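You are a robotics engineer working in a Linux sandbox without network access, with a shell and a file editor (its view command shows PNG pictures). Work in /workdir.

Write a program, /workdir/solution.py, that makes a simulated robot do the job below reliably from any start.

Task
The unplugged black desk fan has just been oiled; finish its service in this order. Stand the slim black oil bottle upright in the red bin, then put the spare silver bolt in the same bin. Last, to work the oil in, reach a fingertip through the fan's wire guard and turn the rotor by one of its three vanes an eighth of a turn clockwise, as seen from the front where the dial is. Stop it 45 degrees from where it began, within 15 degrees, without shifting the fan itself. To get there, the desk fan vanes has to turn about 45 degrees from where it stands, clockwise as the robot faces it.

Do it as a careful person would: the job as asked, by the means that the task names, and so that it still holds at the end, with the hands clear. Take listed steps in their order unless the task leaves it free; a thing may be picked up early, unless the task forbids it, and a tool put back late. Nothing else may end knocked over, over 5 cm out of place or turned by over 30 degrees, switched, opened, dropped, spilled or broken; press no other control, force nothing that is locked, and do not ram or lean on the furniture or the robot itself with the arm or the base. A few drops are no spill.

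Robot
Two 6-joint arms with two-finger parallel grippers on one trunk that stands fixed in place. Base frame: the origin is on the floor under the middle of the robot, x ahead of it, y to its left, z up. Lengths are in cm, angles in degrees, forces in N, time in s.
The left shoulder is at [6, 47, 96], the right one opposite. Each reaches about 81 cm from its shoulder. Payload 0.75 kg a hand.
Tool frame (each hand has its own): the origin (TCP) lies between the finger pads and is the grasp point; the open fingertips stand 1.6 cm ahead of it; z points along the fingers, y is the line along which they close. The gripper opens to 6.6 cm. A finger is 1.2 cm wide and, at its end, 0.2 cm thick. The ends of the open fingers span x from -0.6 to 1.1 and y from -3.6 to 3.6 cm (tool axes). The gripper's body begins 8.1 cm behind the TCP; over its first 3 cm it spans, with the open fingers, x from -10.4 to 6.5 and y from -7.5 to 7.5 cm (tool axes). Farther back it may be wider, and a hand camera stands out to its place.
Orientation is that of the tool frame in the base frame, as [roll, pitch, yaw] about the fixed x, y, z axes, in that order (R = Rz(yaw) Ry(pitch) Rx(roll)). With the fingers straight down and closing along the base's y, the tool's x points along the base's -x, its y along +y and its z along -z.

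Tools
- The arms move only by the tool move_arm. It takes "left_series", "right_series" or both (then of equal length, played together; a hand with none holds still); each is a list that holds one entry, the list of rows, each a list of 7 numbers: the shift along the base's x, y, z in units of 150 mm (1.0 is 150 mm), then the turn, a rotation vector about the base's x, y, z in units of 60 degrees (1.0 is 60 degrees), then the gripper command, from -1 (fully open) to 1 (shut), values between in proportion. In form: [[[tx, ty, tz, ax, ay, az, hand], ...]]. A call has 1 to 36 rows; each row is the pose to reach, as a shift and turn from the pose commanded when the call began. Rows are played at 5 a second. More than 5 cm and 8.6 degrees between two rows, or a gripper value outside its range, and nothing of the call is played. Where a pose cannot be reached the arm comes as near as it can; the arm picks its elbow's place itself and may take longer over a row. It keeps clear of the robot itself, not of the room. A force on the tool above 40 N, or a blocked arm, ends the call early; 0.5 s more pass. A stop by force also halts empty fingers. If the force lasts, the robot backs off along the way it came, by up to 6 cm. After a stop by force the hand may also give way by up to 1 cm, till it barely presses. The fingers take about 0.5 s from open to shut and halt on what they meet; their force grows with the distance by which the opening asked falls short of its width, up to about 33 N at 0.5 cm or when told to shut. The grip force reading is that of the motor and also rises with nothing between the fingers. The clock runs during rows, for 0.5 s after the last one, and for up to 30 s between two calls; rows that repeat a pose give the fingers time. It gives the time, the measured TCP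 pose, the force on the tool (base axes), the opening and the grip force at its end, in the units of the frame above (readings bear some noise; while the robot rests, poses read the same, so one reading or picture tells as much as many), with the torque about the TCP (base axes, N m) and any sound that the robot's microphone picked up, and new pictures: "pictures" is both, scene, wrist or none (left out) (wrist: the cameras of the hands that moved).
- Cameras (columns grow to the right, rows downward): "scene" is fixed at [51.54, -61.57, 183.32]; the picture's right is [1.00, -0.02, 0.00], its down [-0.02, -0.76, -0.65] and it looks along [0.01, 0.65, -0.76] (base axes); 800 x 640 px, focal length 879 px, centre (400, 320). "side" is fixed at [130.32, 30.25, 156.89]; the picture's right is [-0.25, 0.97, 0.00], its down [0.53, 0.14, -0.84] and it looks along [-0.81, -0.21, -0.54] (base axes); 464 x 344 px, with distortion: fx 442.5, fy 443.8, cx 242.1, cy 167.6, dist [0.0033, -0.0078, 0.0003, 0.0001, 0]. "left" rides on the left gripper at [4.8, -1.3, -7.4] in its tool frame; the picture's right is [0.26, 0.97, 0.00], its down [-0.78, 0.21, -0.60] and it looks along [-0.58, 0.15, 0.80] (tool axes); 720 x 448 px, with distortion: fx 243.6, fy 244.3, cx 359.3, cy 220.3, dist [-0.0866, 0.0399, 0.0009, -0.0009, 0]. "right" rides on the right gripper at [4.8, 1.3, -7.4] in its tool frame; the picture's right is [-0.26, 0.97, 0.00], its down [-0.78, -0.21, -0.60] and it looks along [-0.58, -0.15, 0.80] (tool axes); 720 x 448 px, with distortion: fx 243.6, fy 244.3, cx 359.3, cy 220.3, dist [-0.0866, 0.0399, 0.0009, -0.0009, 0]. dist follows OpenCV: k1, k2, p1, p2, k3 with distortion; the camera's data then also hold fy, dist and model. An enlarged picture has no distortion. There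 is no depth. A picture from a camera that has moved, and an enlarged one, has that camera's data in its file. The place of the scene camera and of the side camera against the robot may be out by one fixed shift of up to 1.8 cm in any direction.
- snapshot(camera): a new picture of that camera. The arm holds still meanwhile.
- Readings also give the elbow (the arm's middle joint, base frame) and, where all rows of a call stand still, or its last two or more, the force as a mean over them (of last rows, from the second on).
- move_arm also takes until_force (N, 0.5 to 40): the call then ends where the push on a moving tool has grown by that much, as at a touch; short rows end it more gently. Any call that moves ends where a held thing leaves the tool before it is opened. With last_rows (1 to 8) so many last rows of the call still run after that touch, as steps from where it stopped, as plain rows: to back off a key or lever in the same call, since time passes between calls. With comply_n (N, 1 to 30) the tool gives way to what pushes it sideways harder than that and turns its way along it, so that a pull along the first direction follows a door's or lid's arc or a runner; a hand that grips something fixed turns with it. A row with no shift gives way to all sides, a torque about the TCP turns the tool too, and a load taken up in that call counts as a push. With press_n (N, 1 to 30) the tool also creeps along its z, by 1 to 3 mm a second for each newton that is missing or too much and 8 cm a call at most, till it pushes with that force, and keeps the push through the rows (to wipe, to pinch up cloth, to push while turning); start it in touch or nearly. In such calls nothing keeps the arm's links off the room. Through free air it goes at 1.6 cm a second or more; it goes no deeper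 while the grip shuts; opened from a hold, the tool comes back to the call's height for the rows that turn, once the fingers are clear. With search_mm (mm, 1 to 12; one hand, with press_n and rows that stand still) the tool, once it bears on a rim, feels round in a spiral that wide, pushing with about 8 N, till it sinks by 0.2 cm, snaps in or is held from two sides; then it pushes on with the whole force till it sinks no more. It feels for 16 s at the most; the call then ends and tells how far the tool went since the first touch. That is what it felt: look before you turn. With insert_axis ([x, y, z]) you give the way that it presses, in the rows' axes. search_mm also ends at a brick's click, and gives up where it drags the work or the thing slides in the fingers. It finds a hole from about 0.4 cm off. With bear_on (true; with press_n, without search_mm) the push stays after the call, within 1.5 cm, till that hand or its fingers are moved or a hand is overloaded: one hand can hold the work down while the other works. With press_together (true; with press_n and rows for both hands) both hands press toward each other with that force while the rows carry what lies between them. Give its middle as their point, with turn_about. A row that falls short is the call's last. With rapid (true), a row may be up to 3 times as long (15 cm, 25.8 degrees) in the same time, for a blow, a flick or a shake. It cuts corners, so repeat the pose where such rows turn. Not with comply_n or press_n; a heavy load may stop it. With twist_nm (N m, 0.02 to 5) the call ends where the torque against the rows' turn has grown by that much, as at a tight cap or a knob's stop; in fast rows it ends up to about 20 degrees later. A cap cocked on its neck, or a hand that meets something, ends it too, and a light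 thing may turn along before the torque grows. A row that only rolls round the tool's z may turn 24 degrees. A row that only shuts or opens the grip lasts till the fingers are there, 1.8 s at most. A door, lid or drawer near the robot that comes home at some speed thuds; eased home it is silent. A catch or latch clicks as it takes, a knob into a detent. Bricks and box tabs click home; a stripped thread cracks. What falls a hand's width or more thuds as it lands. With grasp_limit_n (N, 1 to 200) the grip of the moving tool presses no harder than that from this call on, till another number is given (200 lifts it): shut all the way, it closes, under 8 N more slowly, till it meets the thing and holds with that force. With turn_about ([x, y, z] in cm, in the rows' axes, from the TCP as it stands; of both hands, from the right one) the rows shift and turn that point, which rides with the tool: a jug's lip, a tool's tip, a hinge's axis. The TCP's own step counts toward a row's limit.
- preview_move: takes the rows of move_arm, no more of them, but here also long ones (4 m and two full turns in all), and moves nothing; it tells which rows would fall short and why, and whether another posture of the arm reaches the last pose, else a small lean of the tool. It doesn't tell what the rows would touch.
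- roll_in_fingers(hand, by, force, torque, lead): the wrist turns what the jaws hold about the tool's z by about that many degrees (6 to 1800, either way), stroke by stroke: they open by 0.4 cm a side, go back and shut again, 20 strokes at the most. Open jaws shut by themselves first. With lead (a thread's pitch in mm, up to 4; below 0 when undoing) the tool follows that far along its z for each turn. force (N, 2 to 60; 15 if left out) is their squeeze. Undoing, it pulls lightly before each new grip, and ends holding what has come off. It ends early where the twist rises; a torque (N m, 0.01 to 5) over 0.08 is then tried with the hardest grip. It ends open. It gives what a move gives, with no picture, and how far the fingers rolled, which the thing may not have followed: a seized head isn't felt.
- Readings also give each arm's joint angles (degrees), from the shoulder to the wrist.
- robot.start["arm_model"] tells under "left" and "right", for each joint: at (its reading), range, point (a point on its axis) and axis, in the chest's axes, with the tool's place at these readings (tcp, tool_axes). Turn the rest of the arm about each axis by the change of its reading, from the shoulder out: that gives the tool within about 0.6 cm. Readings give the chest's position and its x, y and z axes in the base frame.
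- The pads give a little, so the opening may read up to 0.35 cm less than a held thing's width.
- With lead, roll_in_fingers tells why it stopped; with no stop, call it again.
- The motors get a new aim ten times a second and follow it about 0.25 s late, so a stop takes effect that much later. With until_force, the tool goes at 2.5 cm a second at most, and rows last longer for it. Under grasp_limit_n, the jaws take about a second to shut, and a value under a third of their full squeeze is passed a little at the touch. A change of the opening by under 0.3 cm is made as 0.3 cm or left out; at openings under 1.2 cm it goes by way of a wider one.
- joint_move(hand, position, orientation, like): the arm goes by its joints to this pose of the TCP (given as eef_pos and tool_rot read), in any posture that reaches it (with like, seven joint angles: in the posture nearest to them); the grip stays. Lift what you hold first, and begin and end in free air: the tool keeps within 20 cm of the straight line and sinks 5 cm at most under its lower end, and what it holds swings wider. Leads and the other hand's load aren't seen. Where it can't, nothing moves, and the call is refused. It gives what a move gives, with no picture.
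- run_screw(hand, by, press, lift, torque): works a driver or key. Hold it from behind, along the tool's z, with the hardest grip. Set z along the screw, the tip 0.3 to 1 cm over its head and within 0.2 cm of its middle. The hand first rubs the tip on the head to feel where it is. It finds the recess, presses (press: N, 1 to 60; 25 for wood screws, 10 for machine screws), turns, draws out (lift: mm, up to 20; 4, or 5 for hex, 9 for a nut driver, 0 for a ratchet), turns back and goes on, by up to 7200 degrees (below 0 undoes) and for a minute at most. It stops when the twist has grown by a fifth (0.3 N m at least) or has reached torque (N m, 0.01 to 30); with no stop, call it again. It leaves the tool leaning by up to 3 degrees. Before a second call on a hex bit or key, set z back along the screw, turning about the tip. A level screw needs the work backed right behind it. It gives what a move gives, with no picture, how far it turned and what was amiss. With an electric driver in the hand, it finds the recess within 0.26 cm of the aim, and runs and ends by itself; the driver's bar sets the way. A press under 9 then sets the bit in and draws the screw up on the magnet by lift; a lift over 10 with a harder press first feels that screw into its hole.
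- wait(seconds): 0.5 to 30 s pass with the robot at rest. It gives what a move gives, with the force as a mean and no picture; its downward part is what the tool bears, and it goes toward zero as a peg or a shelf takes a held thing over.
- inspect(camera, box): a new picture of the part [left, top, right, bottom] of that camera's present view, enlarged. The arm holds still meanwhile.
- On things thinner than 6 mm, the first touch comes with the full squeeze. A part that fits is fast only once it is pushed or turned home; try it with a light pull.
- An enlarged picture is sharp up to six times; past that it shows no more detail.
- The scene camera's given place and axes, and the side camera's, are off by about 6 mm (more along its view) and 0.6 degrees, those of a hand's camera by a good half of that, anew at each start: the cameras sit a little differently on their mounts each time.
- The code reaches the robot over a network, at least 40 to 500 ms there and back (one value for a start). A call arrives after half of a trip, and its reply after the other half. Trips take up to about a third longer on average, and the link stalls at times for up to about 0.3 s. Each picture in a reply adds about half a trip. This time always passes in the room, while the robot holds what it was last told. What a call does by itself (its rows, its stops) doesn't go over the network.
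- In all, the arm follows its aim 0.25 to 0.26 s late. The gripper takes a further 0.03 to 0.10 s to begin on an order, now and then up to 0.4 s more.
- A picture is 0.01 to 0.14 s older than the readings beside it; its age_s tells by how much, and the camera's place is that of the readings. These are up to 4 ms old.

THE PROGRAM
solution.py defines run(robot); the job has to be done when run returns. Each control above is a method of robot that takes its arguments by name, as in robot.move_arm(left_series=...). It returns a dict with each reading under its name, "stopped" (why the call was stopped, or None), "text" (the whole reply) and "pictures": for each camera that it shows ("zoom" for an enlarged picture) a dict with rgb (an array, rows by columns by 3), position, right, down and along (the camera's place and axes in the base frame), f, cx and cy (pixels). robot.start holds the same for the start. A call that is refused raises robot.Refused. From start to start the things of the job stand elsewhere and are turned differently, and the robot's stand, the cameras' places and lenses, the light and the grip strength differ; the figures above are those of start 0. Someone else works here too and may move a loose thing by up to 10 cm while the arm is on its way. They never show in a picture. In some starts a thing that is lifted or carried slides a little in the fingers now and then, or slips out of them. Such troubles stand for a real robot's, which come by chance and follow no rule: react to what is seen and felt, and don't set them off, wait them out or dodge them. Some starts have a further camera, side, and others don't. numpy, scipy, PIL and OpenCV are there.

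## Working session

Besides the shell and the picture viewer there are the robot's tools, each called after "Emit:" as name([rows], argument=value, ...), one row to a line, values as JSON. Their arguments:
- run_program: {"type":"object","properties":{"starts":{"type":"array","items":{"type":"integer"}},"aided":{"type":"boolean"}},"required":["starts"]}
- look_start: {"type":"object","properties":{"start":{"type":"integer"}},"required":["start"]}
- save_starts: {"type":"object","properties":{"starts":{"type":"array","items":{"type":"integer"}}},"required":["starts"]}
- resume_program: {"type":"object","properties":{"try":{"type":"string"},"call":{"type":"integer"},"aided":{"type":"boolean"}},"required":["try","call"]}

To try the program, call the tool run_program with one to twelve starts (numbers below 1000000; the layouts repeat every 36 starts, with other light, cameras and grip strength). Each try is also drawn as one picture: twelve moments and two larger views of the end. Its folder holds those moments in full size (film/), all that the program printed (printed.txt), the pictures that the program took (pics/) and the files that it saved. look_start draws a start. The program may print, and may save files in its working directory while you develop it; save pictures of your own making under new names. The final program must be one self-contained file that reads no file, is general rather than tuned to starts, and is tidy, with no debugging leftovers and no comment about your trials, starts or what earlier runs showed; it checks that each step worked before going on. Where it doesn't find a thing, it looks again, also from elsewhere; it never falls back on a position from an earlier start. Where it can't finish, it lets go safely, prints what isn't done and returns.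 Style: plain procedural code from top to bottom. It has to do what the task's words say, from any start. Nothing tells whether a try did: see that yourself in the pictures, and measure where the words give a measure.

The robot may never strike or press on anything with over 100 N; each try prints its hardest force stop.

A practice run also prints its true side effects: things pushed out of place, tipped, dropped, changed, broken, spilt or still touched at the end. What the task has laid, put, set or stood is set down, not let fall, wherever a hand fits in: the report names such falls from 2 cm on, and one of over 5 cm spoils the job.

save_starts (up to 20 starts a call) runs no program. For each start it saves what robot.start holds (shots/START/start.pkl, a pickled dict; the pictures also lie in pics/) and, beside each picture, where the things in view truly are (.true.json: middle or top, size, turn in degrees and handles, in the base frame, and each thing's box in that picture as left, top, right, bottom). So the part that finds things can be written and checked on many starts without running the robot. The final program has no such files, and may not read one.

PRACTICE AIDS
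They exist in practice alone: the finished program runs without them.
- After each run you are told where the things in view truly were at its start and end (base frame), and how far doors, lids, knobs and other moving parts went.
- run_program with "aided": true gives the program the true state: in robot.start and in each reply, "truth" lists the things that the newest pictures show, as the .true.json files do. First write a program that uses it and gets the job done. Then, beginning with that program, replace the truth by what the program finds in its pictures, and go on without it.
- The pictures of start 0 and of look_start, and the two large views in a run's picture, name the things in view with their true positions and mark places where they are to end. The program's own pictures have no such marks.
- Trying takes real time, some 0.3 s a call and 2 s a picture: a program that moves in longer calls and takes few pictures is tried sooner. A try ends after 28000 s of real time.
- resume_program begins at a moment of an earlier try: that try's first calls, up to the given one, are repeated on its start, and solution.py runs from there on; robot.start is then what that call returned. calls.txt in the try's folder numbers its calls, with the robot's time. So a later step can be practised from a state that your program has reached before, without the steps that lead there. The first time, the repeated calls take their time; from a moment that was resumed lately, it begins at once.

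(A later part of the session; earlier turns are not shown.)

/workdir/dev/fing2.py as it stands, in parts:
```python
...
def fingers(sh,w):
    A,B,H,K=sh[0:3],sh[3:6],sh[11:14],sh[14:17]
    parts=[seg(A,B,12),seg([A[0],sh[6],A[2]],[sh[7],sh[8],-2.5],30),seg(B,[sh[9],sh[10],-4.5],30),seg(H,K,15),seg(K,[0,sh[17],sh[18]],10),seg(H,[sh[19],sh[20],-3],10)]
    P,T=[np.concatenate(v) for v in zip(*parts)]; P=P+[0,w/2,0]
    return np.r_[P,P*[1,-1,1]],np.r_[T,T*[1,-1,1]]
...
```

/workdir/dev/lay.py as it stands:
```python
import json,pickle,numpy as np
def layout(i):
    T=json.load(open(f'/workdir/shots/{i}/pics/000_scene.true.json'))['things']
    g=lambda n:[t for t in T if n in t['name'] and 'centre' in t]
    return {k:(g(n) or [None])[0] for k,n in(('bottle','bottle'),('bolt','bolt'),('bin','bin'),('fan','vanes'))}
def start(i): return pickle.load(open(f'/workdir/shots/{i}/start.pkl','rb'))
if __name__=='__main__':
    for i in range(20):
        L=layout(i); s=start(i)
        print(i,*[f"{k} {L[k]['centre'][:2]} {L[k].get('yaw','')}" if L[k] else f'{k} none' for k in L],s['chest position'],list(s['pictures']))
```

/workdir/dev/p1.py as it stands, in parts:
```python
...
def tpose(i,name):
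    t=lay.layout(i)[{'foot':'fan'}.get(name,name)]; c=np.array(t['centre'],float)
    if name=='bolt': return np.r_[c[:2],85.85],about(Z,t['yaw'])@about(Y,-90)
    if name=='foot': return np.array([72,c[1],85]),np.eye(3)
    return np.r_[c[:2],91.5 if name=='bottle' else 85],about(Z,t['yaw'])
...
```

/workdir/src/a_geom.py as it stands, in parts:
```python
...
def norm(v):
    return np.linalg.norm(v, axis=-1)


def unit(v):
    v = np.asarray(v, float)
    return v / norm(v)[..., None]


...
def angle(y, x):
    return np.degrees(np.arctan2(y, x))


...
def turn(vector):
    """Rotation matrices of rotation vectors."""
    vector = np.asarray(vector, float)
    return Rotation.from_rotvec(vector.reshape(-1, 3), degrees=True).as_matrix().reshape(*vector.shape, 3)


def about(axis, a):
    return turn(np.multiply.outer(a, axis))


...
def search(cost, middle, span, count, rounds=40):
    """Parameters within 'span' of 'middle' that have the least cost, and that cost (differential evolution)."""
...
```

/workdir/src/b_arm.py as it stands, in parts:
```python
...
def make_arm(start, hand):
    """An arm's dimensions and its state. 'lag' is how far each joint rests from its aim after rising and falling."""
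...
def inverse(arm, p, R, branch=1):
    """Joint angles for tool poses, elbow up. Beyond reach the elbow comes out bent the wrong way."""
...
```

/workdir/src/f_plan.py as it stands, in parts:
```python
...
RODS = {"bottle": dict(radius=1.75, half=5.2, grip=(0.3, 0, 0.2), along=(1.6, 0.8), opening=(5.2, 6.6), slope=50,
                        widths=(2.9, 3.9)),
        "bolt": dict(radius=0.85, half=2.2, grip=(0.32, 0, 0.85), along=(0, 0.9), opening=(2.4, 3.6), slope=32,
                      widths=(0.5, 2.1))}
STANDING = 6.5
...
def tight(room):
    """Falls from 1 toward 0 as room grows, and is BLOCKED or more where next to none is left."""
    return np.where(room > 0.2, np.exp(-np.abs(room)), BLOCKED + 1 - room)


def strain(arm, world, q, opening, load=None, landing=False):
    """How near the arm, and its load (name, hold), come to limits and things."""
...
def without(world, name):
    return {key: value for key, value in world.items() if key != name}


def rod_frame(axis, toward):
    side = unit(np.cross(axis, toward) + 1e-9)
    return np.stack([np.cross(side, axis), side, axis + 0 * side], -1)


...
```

```bash
cd /workdir && python - <<'E'
s=open('src/f_plan.py').read()
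a=s.index('def rod_frame')
s=s[:a]+'''def apply(R, v):
    return (R @ v[..., None])[..., 0]


def aimed(arm, point, out, side, spin):
    """A tool rotation: leaning from straight down, away from the shoulder and sideways, then spun about the fingers."""
    to_point = point - arm["shoulder"]
    lean = turn(np.stack([side, -out, 0 * out], -1))
    return about(Z, angle(to_point[..., 1], to_point[..., 0])) @ lean @ about(Y, 180) @ about(Z, spin)


def taking(arm, name, middle, axis, along, *aim):
    """The tool pose that closes the fingers squarely on a thing, 'along' from its middle, and the hold that gives."""
    R = aimed(arm, middle, *aim)
    closing = unit(np.cross(R[..., 2], axis) + 1e-9)
    closing = closing * np.where((closing * R[..., 1]).sum(-1, keepdims=True) < 0, -1, 1)
    R = np.stack([np.cross(closing, R[..., 2]), closing, R[..., 2]], -1)
    held_axis = apply(np.swapaxes(R, -1, -2), axis)
    hold = RODS[name]["grip"] - along[..., None] * held_axis, held_axis
    return (middle - apply(R, hold[0]), R), hold


def leaving(arm, world, name, hold, in_bin, u, v, gap, *aim):
    """The tool pose that leaves a thing at (u, v) in the bin or on the table; its middle and axis, and its fall to rest."""
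    p, frame = (world["bin"][0] + 0.3 * Z, world["bin"][1]) if in_bin else (world["table"] * Z, np.eye(3))
    point, up = p + np.stack([u, v, 0 * u], -1) @ frame.T, frame[:, 2]
    R = aimed(arm, point, *aim)
    axis = apply(R, hold[1])
    if name == "bottle":
        R = turn(unit(np.cross(axis, up) + 1e-9) * np.degrees(np.arccos((axis @ up).clip(-1, 1)))[..., None]) @ R
        axis, rest, fall = 0 * axis + up, STANDING, 0 * gap
    else:
        rest, fall = RODS[name]["radius"], gap + 2.3 * np.abs(axis @ up)
    middle = point + (rest + fall)[..., None] * up
    return (middle - apply(R, hold[0]), R), middle, axis, fall


def station_cost(arm, world, name, pose, hold, takes):
    """How tight it is to take a thing or leave it at a tool pose, and to come and go with it and without."""
    (p, R), rod = pose, RODS[name]
    empty = inverse(arm, p - np.multiply.outer([0, 2.5, 5, 8, 13], R[..., 2]), R)
    laden = inverse(arm, p + np.array([0, 3, 7])[:, None, None] * Z, R)
    cost = np.r_[strain(arm, world, empty, rod["opening"][takes], landing=True),
                 strain(arm, world, laden, rod["widths"][1], (name, hold), landing=True)].max(0)
    if takes:
        slope = np.degrees(np.arccos(-R[..., 2, 2].clip(-1, 1)))
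        cost += 2.5 * R[..., 2, 1] ** 2 + 0.1 * (slope / rod["slope"]) ** 3 + tight((0.95 - np.abs(hold[1][:, 2])) / 0.03)
        cost += tight((hold[1][:, 2] < 0.3) * 9.0) * (name == "bottle")
    return cost


def plan_carry(arm, world, name, partner=None, hold=None, guess=None):
    """Choose a hold, unless one is given, and a spot: in the bin, or on the table where the partner arm can take over."""
    others, rod = without(world, name), RODS[name]
    grip = [rod["along"], (30, 50), (0, 50), (0, 180)]
    spot = [(0, 4.2), (0, 6.4), (1, 1)] if partner is None else [(TABLE_FRONT + 8, 5), (0, 18), (0, 0)]
    middle, span = np.array(grip + spot + grip[1:] + grip).T

    def cost(x):
        total, held = 0, hold
        if hold is None:
            pose, held = taking(arm, name, world[name][0], world[name][1][:, 2], *x.T[:4])
            total += station_cost(arm, others, name, pose, held, True) + 0.02 * (x[:, 0] - rod["along"][0]) ** 2
        pose, place, axis, fall = leaving(arm, world, name, held, partner is None, *x.T[4:10])
        total += station_cost(arm, others, name, pose, held, False) + 0.12 * fall ** 2 + 0.1 * x[:, 6]
        if partner is not None:
            if name == "bolt":
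                place, axis = place - fall[:, None] * Z, unit(axis * [1, 1, 0] + 1e-9)
            total += station_cost(partner, others, name, *taking(partner, name, place, axis, *x.T[10:]), True)
            total += 0.5 * tight((place[:, 0] - TABLE_FRONT - 2.5) / 1.5) + 0.15 * fall ** 2
        elif name == "bottle":
            total += 0.6 - 0.1 * norm(x[:, 4:6]) - 0.04 * (place - world["bin"][0]) @ [1, -1, 0]
        return total

    if guess is not None:
        low, high = np.maximum(guess - span / 4, middle - span), np.minimum(guess + span / 4, middle + span)
        middle, span = (low + high) / 2, (high - low) / 2
    x, least = search(cost, middle, span, 4000 if guess is None else 500, 70 if guess is None else 30)
    return dict(arm=arm, partner=partner, x=x, cost=least)


'''
s=s.replace("along=(0, 0.9)","along=(0, 1.6)")
open('src/f_plan.py','w').write(s)
E
cat > dev/q1.py <<'E'
from env import *
import p1
def world_of(i):
    w={n:p1.tpose(i,n) for n in('bottle','bolt','bin','foot')}; w['foot']=(w['foot'][0]+.9*X,np.eye(3)); w['table']=85.; return w
def tell(pl,w,name):
    a=pl['arm']; x=pl['x']; t,hold=taking(a,name,w[name][0],w[name][1][:,2],*x[:4]); l,mid,ax,fall=leaving(a,w,name,hold,pl['partner'] is None,*x[4:10])
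    sl=lambda R:np.degrees(np.arccos(-R[2,2])); pl['spot']=(mid-fall*Z,ax); q1,q2=inverse(a,*t),inverse(a,*l)
    return '%s%s %.2f'%(a['hand'][0].upper(),'>' if pl['partner'] else '',pl['cost']),'al %.1f sl %d/%d rl %d/%d spin %d/%d bend %d/%d %s gap %.1f fall %.1f'%(x[0],sl(t[1]),sl(l[1]),57*t[1][2,1],57*l[1][2,1],q1[5],q2[5],q1[2]-a['crank'],q2[2]-a['crank'],x[4:6].round(1),x[6],fall)
if __name__=='__main__':
  s=lay.start(0); L,Rr=make_arm(s,'left'),make_arm(s,'right')
  for i in map(int,sys.argv[1:]):
    w=world_of(i)
    for name in('bottle','bolt'):
        for leg in range(2):
            t=time.time(); P=[plan_carry(L,w,name),plan_carry(Rr,w,name)]; best=min(P,key=lambda p:p['cost'])
            if best['cost']>{'bottle':1.0,'bolt':1.6}[name] and leg==0:
                P.append(plan_carry(Rr,w,name,L)); best=min(P,key=lambda p:p['cost'])
            print(i,name,*tell(best,w,name),*[tell(p,w,name)[0] for p in P if p is not best and p['cost']<5])
            ax=unit(best['spot'][1]*([1,1,0] if name=='bolt' else 1)); w[name]=(best['spot'][0],np.c_[ax,ax,ax] if 0 else Rotation.align_vectors([ax],[Z])[0].as_matrix())
            if not best['partner']: break
E
cd dev;  time (OMP_NUM_THREADS=1 python q1.py 0 4 5 7 8 10 > /tmp/a.txt & OMP_NUM_THREADS=1 python q1.py 11 13 14 15 16 18 > /tmp/b.txt; wait; cat /tmp/a.txt /tmp/b.txt)
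```

```text
0 bottle L 0.40 al 2.1 sl 48/48 rl 0/0 spin -8/0 bend 44/44 [2.  4.3] gap 0.0 fall 0.0
0 bolt R> 1.08 al -0.6 sl 17/34 rl 14/-32 spin 99/-87 bend 37/46 [53.7 -0. ] gap 0.0 fall 0.3 L 1.78
0 bolt L 0.92 al -1.6 sl 28/29 rl 0/24 spin -4/113 bend 42/41 [ 2.4 -2.7] gap 0.0 fall 1.4
4 bottle R 0.68 al 1.8 sl 57/57 rl 0/0 spin 105/-18 bend 77/33 [-2.5  4.7] gap 0.0 fall 0.0 L 0.79
4 bolt R> 1.62 al -0.4 sl 19/27 rl -16/26 spin -61/79 bend 39/51 [52.9 -3.9] gap 0.0 fall 0.2
4 bolt L 1.31 al -1.6 sl 33/30 rl -1/2 spin 156/38 bend 40/39 [ 2.  -0.8] gap 0.0 fall 2.1
5 bottle R 0.44 al 1.9 sl 57/57 rl 0/0 spin 88/-15 bend 65/34 [-2.5 -4.8] gap 0.0 fall 0.0 L 1.07
5 bolt R 1.42 al -1.6 sl 18/44 rl 0/2 spin -114/-7 bend 83/30 [-1.4  3.7] gap 0.0 fall 2.1
7 bottle R 0.36 al 1.7 sl 46/46 rl 0/0 spin 85/0 bend 75/43 [ 2.2 -4.5] gap 0.0 fall 0.0 L 1.10
7 bolt R> 1.30 al 0.7 sl 5/25 rl -2/24 spin -122/58 bend 55/59 [51.9 -8. ] gap 0.0 fall 0.3 R 2.13
7 bolt L 1.38 al -1.6 sl 44/15 rl 0/0 spin -43/13 bend 38/36 [-0.7  3.3] gap 0.0 fall 1.1 R 2.80
8 bottle R 0.45 al 1.8 sl 50/50 rl 0/0 spin 79/1 bend 66/41 [2.1 4.4] gap 0.0 fall 0.0 L 0.47
8 bolt R> 0.92 al 1.1 sl 11/29 rl 0/27 spin -31/85 bend 78/58 [52.3 -5. ] gap 0.0 fall 0.2
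8 bolt L 1.38 al 1.6 sl 34/32 rl -2/0 spin 156/14 bend 40/38 [ 0.5 -3. ] gap 0.0 fall 2.1
10 bottle L 0.96 al 2.0 sl 65/65 rl 0/0 spin 52/83 bend 32/48 [ 1.  -3.9] gap 0.0 fall 0.0 R 1.90
10 bolt R> 0.70 al 0.8 sl 10/34 rl -1/31 spin -75/91 bend 60/47 [53.6 -0.3] gap 0.0 fall 0.3 R 3.47
10 bolt L 1.15 al 1.6 sl 31/30 rl 0/8 spin -6/139 bend 47/37 [-0.2  3.6] gap 0.0 fall 2.0
11 bottle L 0.64 al 2.4 sl 63/63 rl 0/0 spin -50/-81 bend 34/52 [-2.2  4.4] gap 0.0 fall 0.0
11 bolt R> 1.21 al -0.8 sl 21/34 rl -14/32 spin -58/94 bend 36/45 [53.7  0.4] gap 0.0 fall 0.4 L 3.53
11 bolt L 1.06 al -1.6 sl 27/30 rl 0/0 spin -9/-152 bend 41/38 [ 0.3 -2.3] gap 0.0 fall 1.9
13 bottle R 0.58 al 2.2 sl 49/49 rl 0/0 spin 78/16 bend 67/41 [ 2.2 -4.5] gap 0.0 fall 0.0 L 0.60
13 bolt R> 1.29 al 0.2 sl 13/25 rl -9/20 spin -67/83 bend 42/55 [52.2 -6.8] gap 0.0 fall 0.2
13 bolt L 1.74 al -1.6 sl 37/32 rl 0/9 spin 149/40 bend 37/40 [-2.6 -2.5] gap 0.0 fall 2.1
14 bottle L 0.58 al 2.0 sl 45/45 rl 0/0 spin 40/-4 bend 52/45 [ 1.9 -4.2] gap 0.0 fall 0.0 R 1.19
14 bolt R> 0.77 al 0.4 sl 10/31 rl -2/-29 spin -51/-98 bend 50/45 [53.3 -0.6] gap 0.0 fall 0.3 R 4.32
14 bolt L 1.74 al -1.6 sl 33/37 rl 2/-12 spin -1/-138 bend 50/43 [-3.1 -2.2] gap 0.0 fall 2.1
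15 bottle L 0.53 al 1.9 sl 59/59 rl 0/0 spin -43/-69 bend 36/49 [-2.1  4.4] gap 0.0 fall 0.0 R 1.68
15 bolt R> 0.71 al 0.7 sl 9/33 rl 1/-31 spin 116/-91 bend 59/47 [53.6 -0.7] gap 0.0 fall 0.3
15 bolt L 1.01 al 1.6 sl 30/24 rl 0/18 spin -9/134 bend 43/37 [ 0.2 -1.4] gap 0.0 fall 1.6
16 bottle L 0.36 al 1.9 sl 46/46 rl 0/0 spin 1/-20 bend 44/47 [ 2.2 -4.4] gap 0.0 fall 0.0
16 bolt R> 0.77 al 0.2 sl 6/32 rl 4/30 spin 95/91 bend 54/45 [53.6 -0.7] gap 0.0 fall 0.2
16 bolt L 1.13 al 1.6 sl 30/32 rl 0/3 spin 0/-153 bend 43/38 [-0.7  2.3] gap 0.0 fall 2.0
18 bottle L 0.19 al 1.7 sl 40/40 rl 0/0 spin 0/41 bend 50/58 [-2.2 -4.4] gap 0.0 fall 0.0
18 bolt R> 0.93 al 1.6 sl 29/38 rl 0/33 spin 15/95 bend 52/47 [53.8  1.6] gap 0.0 fall 0.5
18 bolt L 0.69 al 1.5 sl 28/5 rl -2/3 spin -30/48 bend 45/51 [0.7 2.3] gap 0.0 fall 0.9
real	0m57.809s
user	1m43.899s
sys	0m7.188s
```

```bash
cd /workdir && ls src dev runs && cat src/a_geom.py src/b_arm.py
```

```text
dev:
e1.py
e10.py
e11.py
e12.py
e2.py
e3.py
e4.py
e5.py
e6.py
e7.py
e8.py
e9.py
env.py
fan1.py
fan2.py
fan3.py
fanX.pkl
fanX3.pkl
fing.pkl
fing1.py
fing2.py
g1.py
g2.py
lay.py
lib0.py
models.py
p1.py
plot.py
q1.py
shape.py
sv.py
t1.py
t2.py
t3.py
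t4.py
t5.py
tri.py
vane1.py
vis0.py
x13.py
x14.py
x15.py
xlib.py

runs:
002_start1
003_start1
004_start1
005_start1
006_start12
007_start12
008_start12
009_start12
010_start12
011_start12
012_start12
013_start12
014_start12
015_start12
016_start0
016_start13
016_start3
016_start5

src:
a_geom.py
b_arm.py
c_cam.py
d_fan.py
e_things.py
f_plan.py
"""Finish the service of the desk fan: bottle into the bin, bolt into the bin, rotor turned by 45 degrees.

Lengths are in cm and angles in degrees. A pose is a pair (position, rotation matrix).
"""
import cv2
import numpy as np
from scipy.spatial.transform import Rotation

X, Y, Z = np.eye(3)
OPEN = 6.6


class Trouble(Exception):
    """A step cannot be finished."""


# ---------------------------------------------------------------- geometry

def norm(v):
    return np.linalg.norm(v, axis=-1)


def unit(v):
    v = np.asarray(v, float)
    return v / norm(v)[..., None]


def sind(a):
    return np.sin(np.radians(a))


def cosd(a):
    return np.cos(np.radians(a))


def angle(y, x):
    return np.degrees(np.arctan2(y, x))


def wrap(a, period=360):
    return (a + period / 2) % period - period / 2


def turn(vector):
    """Rotation matrices of rotation vectors."""
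    vector = np.asarray(vector, float)
    return Rotation.from_rotvec(vector.reshape(-1, 3), degrees=True).as_matrix().reshape(*vector.shape, 3)


def about(axis, a):
    return turn(np.multiply.outer(a, axis))


def turn_vector(R):
    return Rotation.from_matrix(R).as_rotvec(degrees=True)


def heading(a):
    return np.stack([cosd(a), sind(a), 0 * np.asarray(a)], -1)


def segment(a, b, count):
    """Points along a straight edge, and its direction at each."""
    a, b = np.array(a, float), np.array(b, float)
    return a + (np.arange(count)[:, None] + 0.5) / count * (b - a), np.tile(unit(b - a), (count, 1))


def joined(parts):
    return [np.concatenate(column) for column in zip(*parts)]


def placed(points, p, R):
    """Points of a thing's own frame at one or many poses."""
    return points @ np.swapaxes(R, -1, -2) + p[..., None, :]


def search(cost, middle, span, count, rounds=40):
    """Parameters within 'span' of 'middle' that have the least cost, and that cost (differential evolution)."""
    random = np.random.default_rng(0)
    low, high = np.subtract(middle, span), np.add(middle, span)
    x = random.uniform(low, high, (count, len(low)))
    x[0] = middle
    costs = np.concatenate([cost(x[k:k + 1000]) for k in range(0, count, 1000)])
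    for _ in range(rounds):
        order = np.argsort(costs)[:100]
        x, costs = x[order], costs[order]
        leader, a, b = (x[random.integers(top, size=len(x))] for top in (15, len(x), len(x)))
        trial = np.clip(x + random.uniform(0.3, 0.9, (len(x), 1)) * (leader - x + a - b), low, high)
        trial_costs = cost(trial)
        better = trial_costs < costs
        x[better], costs[better] = trial[better], trial_costs[better]
    return x[np.argmin(costs)], costs.min()


# ---------------------------------------------------------------- arms

def tool_reading(reply, hand):
    return (np.array(reply[hand + "_eef_pos"], float),
            Rotation.from_euler("xyz", reply[hand + "_tool_rot"], degrees=True).as_matrix())


def make_arm(start, hand):
    """An arm's dimensions and its state. 'lag' is how far each joint rests from its aim after rising and falling."""
    model = start["arm_model"][hand]
    point = np.array(model["point"])
    upper = point[3] - point[1]
    sign = np.sign(model["axis"][0][2])
    signs = np.array([sign, 1, 1, sign, 1, sign])
    arm = dict(hand=hand, shoulder=point[1] + start["chest position"], upper=norm(upper),
               fore=norm(point[5] - point[3]), tool=norm(model["tcp"] - point[5]),
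               crank=angle(np.hypot(*upper[:2]) * np.sign(upper[0]), upper[2]) - model["at"][1],
               limits=np.sort(np.delete(model["range"], 2, 0) * signs[:, None]).T,
               lag=np.array([[-0.16, 0, 0.2, -0.2, 0.05, -0.22], [0.16, 2.3, 1.25, 0.2, 0.55, 0.22]]),
               way=np.zeros(6), q=np.delete(model["at"], 2) * signs, opening=start[hand + "_width"])
    take_reading(arm, start)
    arm["aim"] = arm["home"] = arm["q"]
    return arm


def take_reading(arm, reply):
    arm["reply"] = reply
    arm["pose"] = tool_reading(reply, arm["hand"])
    arm["width"] = reply[arm["hand"] + "_width"]
    arm["q"] = inverse(arm, *arm["pose"], np.sign(reply[arm["hand"] + "_joint angles"][5]))


def linkage(arm, q):
    """Elbow, wrist, tool point and tool rotation at joint angles q."""
    waist = about(Z, q[..., 0])
    fore = waist @ about(Y, q[..., 1] + q[..., 2])
    elbow = arm["shoulder"] + arm["upper"] * (waist @ about(Y, q[..., 1] + arm["crank"]))[..., 2]
    wrist = elbow + arm["fore"] * fore[..., 2]
    R = fore @ about(Z, q[..., 3]) @ about(Y, q[..., 4]) @ about(Z, q[..., 5])
    return elbow, wrist, wrist + arm["tool"] * R[..., 2], R


def inverse(arm, p, R, branch=1):
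    """Joint angles for tool poses, elbow up. Beyond reach the elbow comes out bent the wrong way."""
    d = p - arm["tool"] * R[..., 2] - arm["shoulder"]
    a, b = arm["upper"], arm["fore"]
    short = ((a + b) ** 2 - norm(d) ** 2) / (2 * a * b)
    bend = np.sign(short) * np.degrees(np.arccos(np.maximum(1 - np.abs(short), -1)))
    waist = angle(d[..., 1], d[..., 0])
    lean = angle(norm(d[..., :2]), d[..., 2]) - angle(b * sind(bend), a + b * cosd(bend))
    W = np.swapaxes(about(Z, waist) @ about(Y, lean + bend), -1, -2) @ R
    return np.stack([waist, lean - arm["crank"], bend + arm["crank"],
                     angle(branch * W[..., 1, 2], branch * W[..., 0, 2]),
                     branch * np.degrees(np.arccos(np.clip(W[..., 2, 2], -1, 1))),
                     angle(branch * W[..., 2, 1], -branch * W[..., 2, 0])], -1)


def joint_margin(arm, q):
    """Degrees left to the joint limits, to a straight elbow and to a straight wrist."""
    to_limit = np.minimum(q - arm["limits"][0], arm["limits"][1] - q).min(-1) - 4
    return np.minimum(to_limit, np.minimum(q[..., 2] - arm["crank"] - 14, q[..., 4] - 10))


def play(robot, arm, path, opening=None, hold=0, look=False, learn=0.7, **options):
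    """Run through a list of joint angles, aiming past each joint's dead band so that the tool gets there."""
    hand, before = arm["hand"], arm["q"]
    arm["opening"] = arm["opening"] if opening is None else opening
    aims, way, lag, last = [arm["aim"]], np.zeros(6), arm["q"] - arm["aim"], arm["q"]
    for q in path:
        moves = np.abs(q - last) > 0.04
        way = np.where(moves, np.sign(q - last), way)
        lag = np.where(way > 0, arm["lag"][0], np.where(way < 0, arm["lag"][1], lag))
        last = np.where(moves, q, last)
        _, _, p, R = linkage(arm, np.array([aims[-1], last - lag]))
        count = int(max(norm(p[1] - p[0]) / 4, norm(turn_vector(R[1] @ R[0].T)) / 7.5)) + 1
        aims += list(np.linspace(aims[-1], last - lag, count + 1)[1:])
    aims += [aims[-1]] * hold
    for first in range(0, len(aims) - 1, 36):
        _, _, p, R = linkage(arm, np.array(aims[first:first + 37]))
        grip = np.full(len(p) - 1, np.clip(1 - 2 * arm["opening"] / OPEN, -1, 1))
        rows = np.column_stack([(p[1:] - p[0]) / 15, turn_vector(R[1:] @ R[0].T) / 60, grip])
        if look and first + 37 >= len(aims):
            options["pictures"] = "wrist"
        reply = robot.move_arm(**{hand + "_series": [rows.tolist()]}, **options)
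        take_reading(arm, reply)
        if reply["stopped"] or "out of reach" in reply["text"]:
            arm["aim"], arm["way"] = arm["q"] - arm["lag"].mean(0), np.zeros(6)
            return False
    arm["aim"] = aims[-1]
    miss = np.clip(arm["q"] - last, -1.5, 1.5) * np.abs(way)
    reversed_nearby = (way * arm["way"] < 0) & (np.abs(arm["q"] - before).max() < 6)
    arm["lag"] += learn * miss * [(way > 0) | ~reversed_nearby, (way < 0) | ~reversed_nearby]
    arm["lag"][1] = np.maximum(arm["lag"][1], arm["lag"][0] + 0.1)
    arm["way"] = np.where(way != 0, way, arm["way"])
    return True


def straight(arm, start, goal, step):
    """Joint angles along the straight way between two tool poses."""
    shift, swing = goal[0] - start[0], turn_vector(goal[1] @ start[1].T)
    count = int(max(norm(shift) / step, norm(swing) / (2.5 * step))) + 1
    share = np.arange(1, count + 1)[:, None] / count
    return inverse(arm, start[0] + share * shift, turn(share * swing) @ start[1])


def move(robot, arm, goal, step=2.0, **options):
    return play(robot, arm, straight(arm, arm["pose"], goal, step), **options)
```

```bash
cd /workdir && cat src/c_cam.py src/d_fan.py src/e_things.py
```

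```text
# ---------------------------------------------------------------- cameras and edge fitting

AXES = ("right", "down", "along")
BINS = 12


def project(picture, points):
    d = np.asarray(points, float) - picture["position"]
    depth = np.maximum(d @ picture["along"], 0.3)
    x, y = d @ picture["right"] / depth, d @ picture["down"] / depth
    k1, k2, p1, p2, _ = picture.get("dist", np.zeros(5))
    r = np.minimum(x * x + y * y, 4)
    radial = 1 + k1 * r + k2 * r * r
    x, y = x * radial + 2 * p1 * x * y + p2 * (r + 2 * x * x), y * radial + p1 * (r + 2 * y * y) + 2 * p2 * x * y
    return np.stack([picture["f"] * x + picture["cx"], picture.get("fy", picture["f"]) * y + picture["cy"]], -1)


def carried(camera, p, R):
    """The camera after its frame has been turned by R and shifted by p."""
    return {**camera, "position": R @ camera["position"] + p, **{k: R @ camera[k] for k in AXES}}


def edge_maps(rgb, mask):
    """Edge strength, freed of contrast, in one map for each direction."""
    image = cv2.GaussianBlur(np.sqrt(rgb.astype(np.float32) + 4), (0, 0), 0.7)
    gx, gy = cv2.Sobel(image, -1, 1, 0) / 8, cv2.Sobel(image, -1, 0, 1) / 8
    xx, yy, xy = (gx * gx).mean(2), (gy * gy).mean(2), (gx * gy).mean(2)
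    energy = xx + yy + 1e-9
    strength = mask * energy / (cv2.GaussianBlur(energy, (0, 0), 2.5) + 4 * np.percentile(energy, 20) + 0.002)
    return [(strength * (0.5 + 0.5 * ((xx - yy) * cosd(a) + 2 * xy * sind(a)) / energy) ** 6).astype(np.float32)
            for a in np.arange(BINS) * 360 / BINS]


def edge_field(maps, blur):
    around = (2 * int(3 * blur + 4) + 1,) * 2
    field = np.array([cv2.GaussianBlur(m, (0, 0), blur) - 0.6 * cv2.blur(m, around) for m in maps])
    field[:, [0, -1]] = 0
    return field * np.float32(np.hypot(blur, 1))


def edge_response(field, pixels, normals):
    height = field.shape[1]
    layer = np.round(angle(normals[..., 1], normals[..., 0]) * BINS / 180) % BINS
    u, v = pixels[..., 0] - 0.5, np.clip(pixels[..., 1] - 0.5, 0, height - 1) + layer * height
    return cv2.remap(field.reshape(BINS * height, -1), u.astype(np.float32), v.astype(np.float32), cv2.INTER_LINEAR)


def edge_pixels(picture, points, tangents):
    pixels = project(picture, points)
    along = unit(project(picture, points + 0.01 * tangents) - pixels + 1e-12)
    return pixels, along[..., ::-1] * [-1, 1]


def fit_edges(picture, model, spread, blurs, starts=100, mask=1):
    """Parameters, near zero by 'spread', that lay model(parameters) = (points, tangents, weights) on the edges."""
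    spread, size = np.array(spread, float), len(spread)
    trials = np.random.default_rng(0).normal(size=(starts, size))
    trials[0] = best = np.zeros(size)
    maps = edge_maps(picture["rgb"], mask)
    for blur in blurs:
        field = edge_field(maps, blur)
        points, tangents, weights = model(best * spread)
        pixels, normals = edge_pixels(picture, points, tangents)
        slope = np.stack([100 * (project(picture, model((best + 0.01 * e) * spread)[0]) - pixels)
                          for e in np.eye(size)], -1)
        across = np.einsum("pk,pkn->pn", normals, slope)
        products = (across[:, :, None] * across[:, None]).reshape(len(points), -1)
        prior = weights.sum() / 300
        for _ in range(10):
            places = pixels + ((trials - best) @ slope.reshape(-1, size).T).reshape(len(trials), -1, 2)
            here, ahead, behind = [weights * edge_response(field, places + k * normals, normals) for k in (0, 0.5, -0.5)]
            curvature = ((np.maximum(here, 0) + 0.03 * weights) @ products).reshape(-1, size, size) / (blur * blur + 1)
            pull = (ahead - behind) @ across - prior * trials
            trials = trials + np.linalg.solve(curvature + prior * np.eye(size), pull[..., None])[..., 0]
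        scores = here.sum(1) - 0.5 * prior * (trials ** 2).sum(1)
        trials = trials[np.argsort(-scores)[:max(3, len(trials) // 3)]]
        best = trials[0]
    return best * spread, scores.max() / weights.sum()


# ---------------------------------------------------------------- hand cameras

FINGER_EDGES = [((0.81, 0, 1.6), (-0.16, 0, 1.57), 12), ((0.81, 0.18, 1.6), (1.7, 2.08, -2.72), 30),
                ((-0.16, -0.02, 1.57), (-2.41, 0.62, -4.72), 30), ((0.2, 0.17, -0.15), (-1.7, 0.7, -5.55), 15),
                ((-1.7, 0.7, -5.55), (0.28, 0.73, -5.53), 10), ((0.2, 0.17, -0.15), (0.8, 0.49, -3.22), 10)]
FINGER_HULLS = [[(1, -0.2, 1.8), (-0.3, -0.2, 1.8), (1, 0.3, 1.8), (-2.8, 0.4, -5.5), (2.1, 2.7, -3.7),
                 (2.1, 0.5, -3.7), (-2, 3, -5.5)],
                [(2.1, 2.7, -3.7), (2.1, 0.5, -3.7), (3.3, 0.6, -4.6), (3.3, 3, -4.6), (3.3, 0.6, -6), (2.5, 3, -6),
                 (-2.8, 0.4, -5.5), (-2, 3, -6)]]


def calibrate(arm, picture):
    """Find the hand camera's true place on the tool from the fingers in its picture; returns how well they fit."""
    p, R = arm["pose"]
    camera = carried(picture, -R.T @ p, R.T)
    points, tangents = joined([segment(*edge) for edge in FINGER_EDGES])
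    points = points + Y * arm["width"] / 2
    points, tangents = [np.r_[v, v * [1, -1, 1]] for v in (points, tangents)]
    eye = camera["position"]

    def model(x):
        return (points - eye) @ turn(x[:3]).T + eye + x[3:], tangents, np.ones(len(points))

    x, score = fit_edges(camera, model, [0.35, 0.35, 0.35, 0.4, 0.3, 0.45], (8, 4, 2, 1))
    back = turn(-x[:3])
    arm["mount"] = {"position": eye - back @ x[3:], **{k: back @ camera[k] for k in AXES}}
    return score


def hand_view(arm, picture=None):
    """A hand camera's picture with its calibrated place, and a mask of what the fingers leave free."""
    camera = {**(picture or arm["reply"]["pictures"][arm["hand"]]), **arm["mount"]}
    free = np.ones(camera["rgb"].shape[:2], np.uint8)
    for hull in FINGER_HULLS:
        for side in (-1, 1):
            outline = project(camera, (hull + Y * arm["width"] / 2) * [1, side, 1])
            cv2.fillConvexPoly(free, cv2.convexHull(outline.astype(np.int32)), 0)
    return {**carried(camera, *arm["pose"]), "free": free}


# ---------------------------------------------------------------- the fan
# Its frame lies in the middle of the guard's rim, with x along the shaft, away from the dial.
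# Angles round the shaft count anticlockwise from the right, as seen from the front.

def outward(a):
    return np.stack([0 * np.asarray(a), -cosd(a), sind(a)], -1)


def guard_edges():
    """Badge, middle ring, rim and wires: points, tangents, facing, weights and half widths."""
    parts = []
    a = np.arange(0, 360, 2.5)
    for x, r, half, facing, weight in ((-4.44, 3.95, 0, (-1, 0), 1), (-3.81, 8.45, 0, (-1, 0.15), 2),
                                       (0, 13.23, 0.3, (-0.6, 1), 2)):
        parts.append((x * X + r * outward(a), outward(a + 90), unit(facing[0] * X + facing[1] * outward(a)),
                      np.full(len(a), weight), half * (-1) ** np.arange(len(a))))
    wire = [(-4.23, 4.15), (-3.72, 8.5), (-3.54, 9.9), (-3.18, 10.9), (-2.35, 11.87), (-1.48, 12.43), (-0.5, 12.76)]
    a = np.arange(0, 360, 7.5)
    for first, second, count in zip(wire, wire[1:], (4, 1, 1, 1, 1, 1)):
        for (x, r), (dx, dr) in zip(*segment(first, second, count)):
            parts.append((x * X + r * outward(a), dx * X + dr * outward(a), dx * outward(a) - dr * X,
                          np.full(len(a), 1.4 if count == 1 else 1), 0 * a))
    return joined(parts)


def fit_guard(view, fan, pivot, spread, blurs, starts):
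    """The fan's pose in a picture, from a guess that is right to 'spread' (degrees about the pivot, cm)."""
    points, tangents, facing, weights, half = guard_edges()
    points, tangents = points @ fan[1].T + fan[0], tangents @ fan[1].T
    to_eye = unit(view["position"] - points)
    weights = weights * np.clip(((facing @ fan[1].T * to_eye).sum(1) + 0.05) / 0.3, 0, 1)
    points = points + half[:, None] * unit(np.cross(tangents, to_eye))
    middle = np.array(view["rgb"].shape[1::-1]) / 2
    seen = (weights > 0) & (np.abs(project(view, points) - middle) < middle + 20).all(1) & (to_eye @ view["along"] < -0.3)
    if seen.sum() < 30:
        return fan, 0
    points, tangents, weights = points[seen] - pivot, tangents[seen], weights[seen]

    def model(x):
        return points @ turn(x[:3]).T + pivot + x[3:], tangents @ turn(x[:3]).T, weights

    x, score = fit_edges(view, model, np.repeat(spread, 3), blurs, starts, view.get("free", 1))
    return (turn(x[:3]) @ (fan[0] - pivot) + pivot + x[3:], turn(x[:3]) @ fan[1]), score


# ---------------------------------------------------------------- finding the things
# Bottle and bolt have their frames in their middles, with z toward cap and head.
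# The frames of the bin and of the fan's foot lie on the table.

TABLE, TABLE_FRONT = 85.0, 48.5
BIN = np.array([5.7, 7.95, 5.9])
LYING = about(Y, 90)


def turned_outline(profile, spacing):
    """Edges of a round thing that is seen from its x side: points, and the normals of the two faces at each."""
    parts = []
    for (h0, r0), (h1, r1) in zip(profile, profile[1:]):
        for a in (-90, 90):
            points, _ = segment(r0 * heading(a) + h0 * Z, r1 * heading(a) + h1 * Z, int((h1 - h0) / spacing + 0.5))
            parts.append((points, *(0 * points + heading(a + k) for k in (-45, 45))))
    for (h, r), end in ((profile[0], -Z), (profile[-1], Z)):
        ring = heading(np.arange(0, 360, 360 / (2 * np.ceil(4 * r / spacing + 1))))
        parts.append((r * ring + h * Z, ring, 0 * ring + end))
    return joined(parts)


def bin_outline():
    """The same for the bin, whose last wall is lower."""
    corners = np.array([(1, -1, 0), (1, 1, 0), (-1, 1, 0), (-1, -1, 0)]) * BIN
    faces, parts = np.array([X, Y, -X, -Y]), []
    for k, height in enumerate((BIN[2], BIN[2], BIN[2], 3.15)):
        a, b = corners[k - 4], corners[k - 3]
        for first, second, other in ((a, b, -Z), (a + height * Z, b + height * Z, Z), (a, a + BIN[2] * Z, faces[k - 1])):
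            points, _ = segment(first, second, int(norm(second - first) / 1.4))
            parts.append((points, 0 * points + faces[k], 0 * points + other))
    return joined(parts)


# For each thing: its outline, the colour inside, the colour that must not be outside, and how far off to probe.
BOLT = turned_outline([(-2.9, 0.42), (2.9, 0.42)], 0.6)
SHAPES = {
    "bottle": (turned_outline([(-6.5, 1.75), (2.5, 1.75), (3.5, 1.55), (4.8, 0.93), (6.5, 0.93)], 0.7),
               "black", "black", (0.12, 0.35, 0.9)),
    "bolt": (BOLT, "silver", "foreign", (0.15, 0.4)),
    "bolt in bin": (BOLT, "light", "light", (0.15, 0.4)),
    "bin": (bin_outline(), "red", "red", (0.2, 0.6, 1.6)),
    "foot": (turned_outline([(0, 10.2), (0.8, 10.2)], 2.5), "black", "black", (0.2, 0.7, 2.0))}


def sample(image, pixels):
    """Values of an image at pixels; not a number outside it."""
    flat = (pixels.reshape(len(pixels), -1, 2) - 0.5).astype(np.float32)
    values = cv2.remap(image, flat, None, cv2.INTER_LINEAR, borderValue=[np.nan] * 4)
    return values.reshape(*pixels.shape[:-1], *image.shape[2:])


def colour_maps(view):
    """How black, red and silver each pixel is, judged against the colour of the table."""
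    if "colours" not in view:
        image = cv2.GaussianBlur(view["rgb"].astype(np.float32), (0, 0), 0.7)
        image[view.get("free", 1) == 0] = np.nan
        grid = np.mgrid[TABLE_FRONT:75:1, -45:35:1, TABLE:TABLE + 1].reshape(3, 1, -1).transpose(1, 2, 0)
        top = sample(image, project(view, grid))[0]
        top = top[np.isfinite(top[:, 1])]
        bright = top[np.argsort(top[:, 1])][len(top) * 6 // 10:len(top) * 9 // 10]
        r, g, b = np.moveaxis(image / (bright.mean(0) if len(bright) else 150), -1, 0).astype(np.float32)
        red = np.clip(((r - g) / (r + g + 0.1) - 0.08) / 0.35, 0, 1)
        black = np.clip((1 - np.sqrt(np.maximum(r, g))) / 0.6, 0, 1)
        silver = np.clip((np.minimum(r, b) - g) / 0.09, 0, 1) * np.clip(3 * g - 1, 0, 1)
        view["colours"] = dict(red=red, black=black, silver=silver, light=np.clip(2 * g - 0.6, 0, 1),
                               foreign=np.maximum(np.maximum(silver, red), 2 * black - 0.8))
    return view["colours"]


def outline_score(view, name, p, R):
    """For many poses, by how much the thing's colour is stronger inside its outline than outside, less a threshold."""
    (points, first, second), *colours, depths = SHAPES[name]
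    if name != "bin":
        side = unit(np.cross(R[..., 2], view["position"] - p))
        R = np.stack([np.cross(side, R[..., 2]), side, R[..., 2]], -1)
    eye = np.einsum("nk,nkj->nj", view["position"] - p, R)
    rim = (eye @ first.T - (points * first).sum(1)) * (eye @ second.T - (points * second).sum(1)) < 0
    share = rim / rim.sum(1, keepdims=True).clip(1)
    steps = np.multiply.outer(depths, unit(first + second))
    inside, outside = (sample(colour_maps(view)[colour], project(view, placed(probes.reshape(-1, 3), p, R)))
                       for colour, probes in zip(colours, (points - steps, points + steps)))
    contrast = (inside - outside).reshape(len(p), len(depths), -1)
    seen = (np.isfinite(contrast).mean(1) * share).sum(1)
    return (np.nan_to_num(contrast - 0.2).mean(1) * share).sum(1) - np.maximum(0.4 - seen, 0)


def fit_thing(view, name, pose, span, count):
    """The best pose within 'span' (x, y, z, turn about z, tilt) of a guess, and its score."""
    def poses(x):
        return pose[0] + x[:, :3], turn(x[:, [4, 5, 5]] * [1, 1, 0]) @ about(Z, x[:, 3]) @ pose[1]

    def cost(x):
        return 0.015 * ((x[:, [2, 4, 5]] / span[[2, 4, 5]]) ** 2).sum(1) - outline_score(view, name, *poses(x))

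    span = np.r_[span, span[-1]]
    x, least = search(cost, np.zeros(6), span, count)
    return tuple(v[0] for v in poses(x[None])), -least
```

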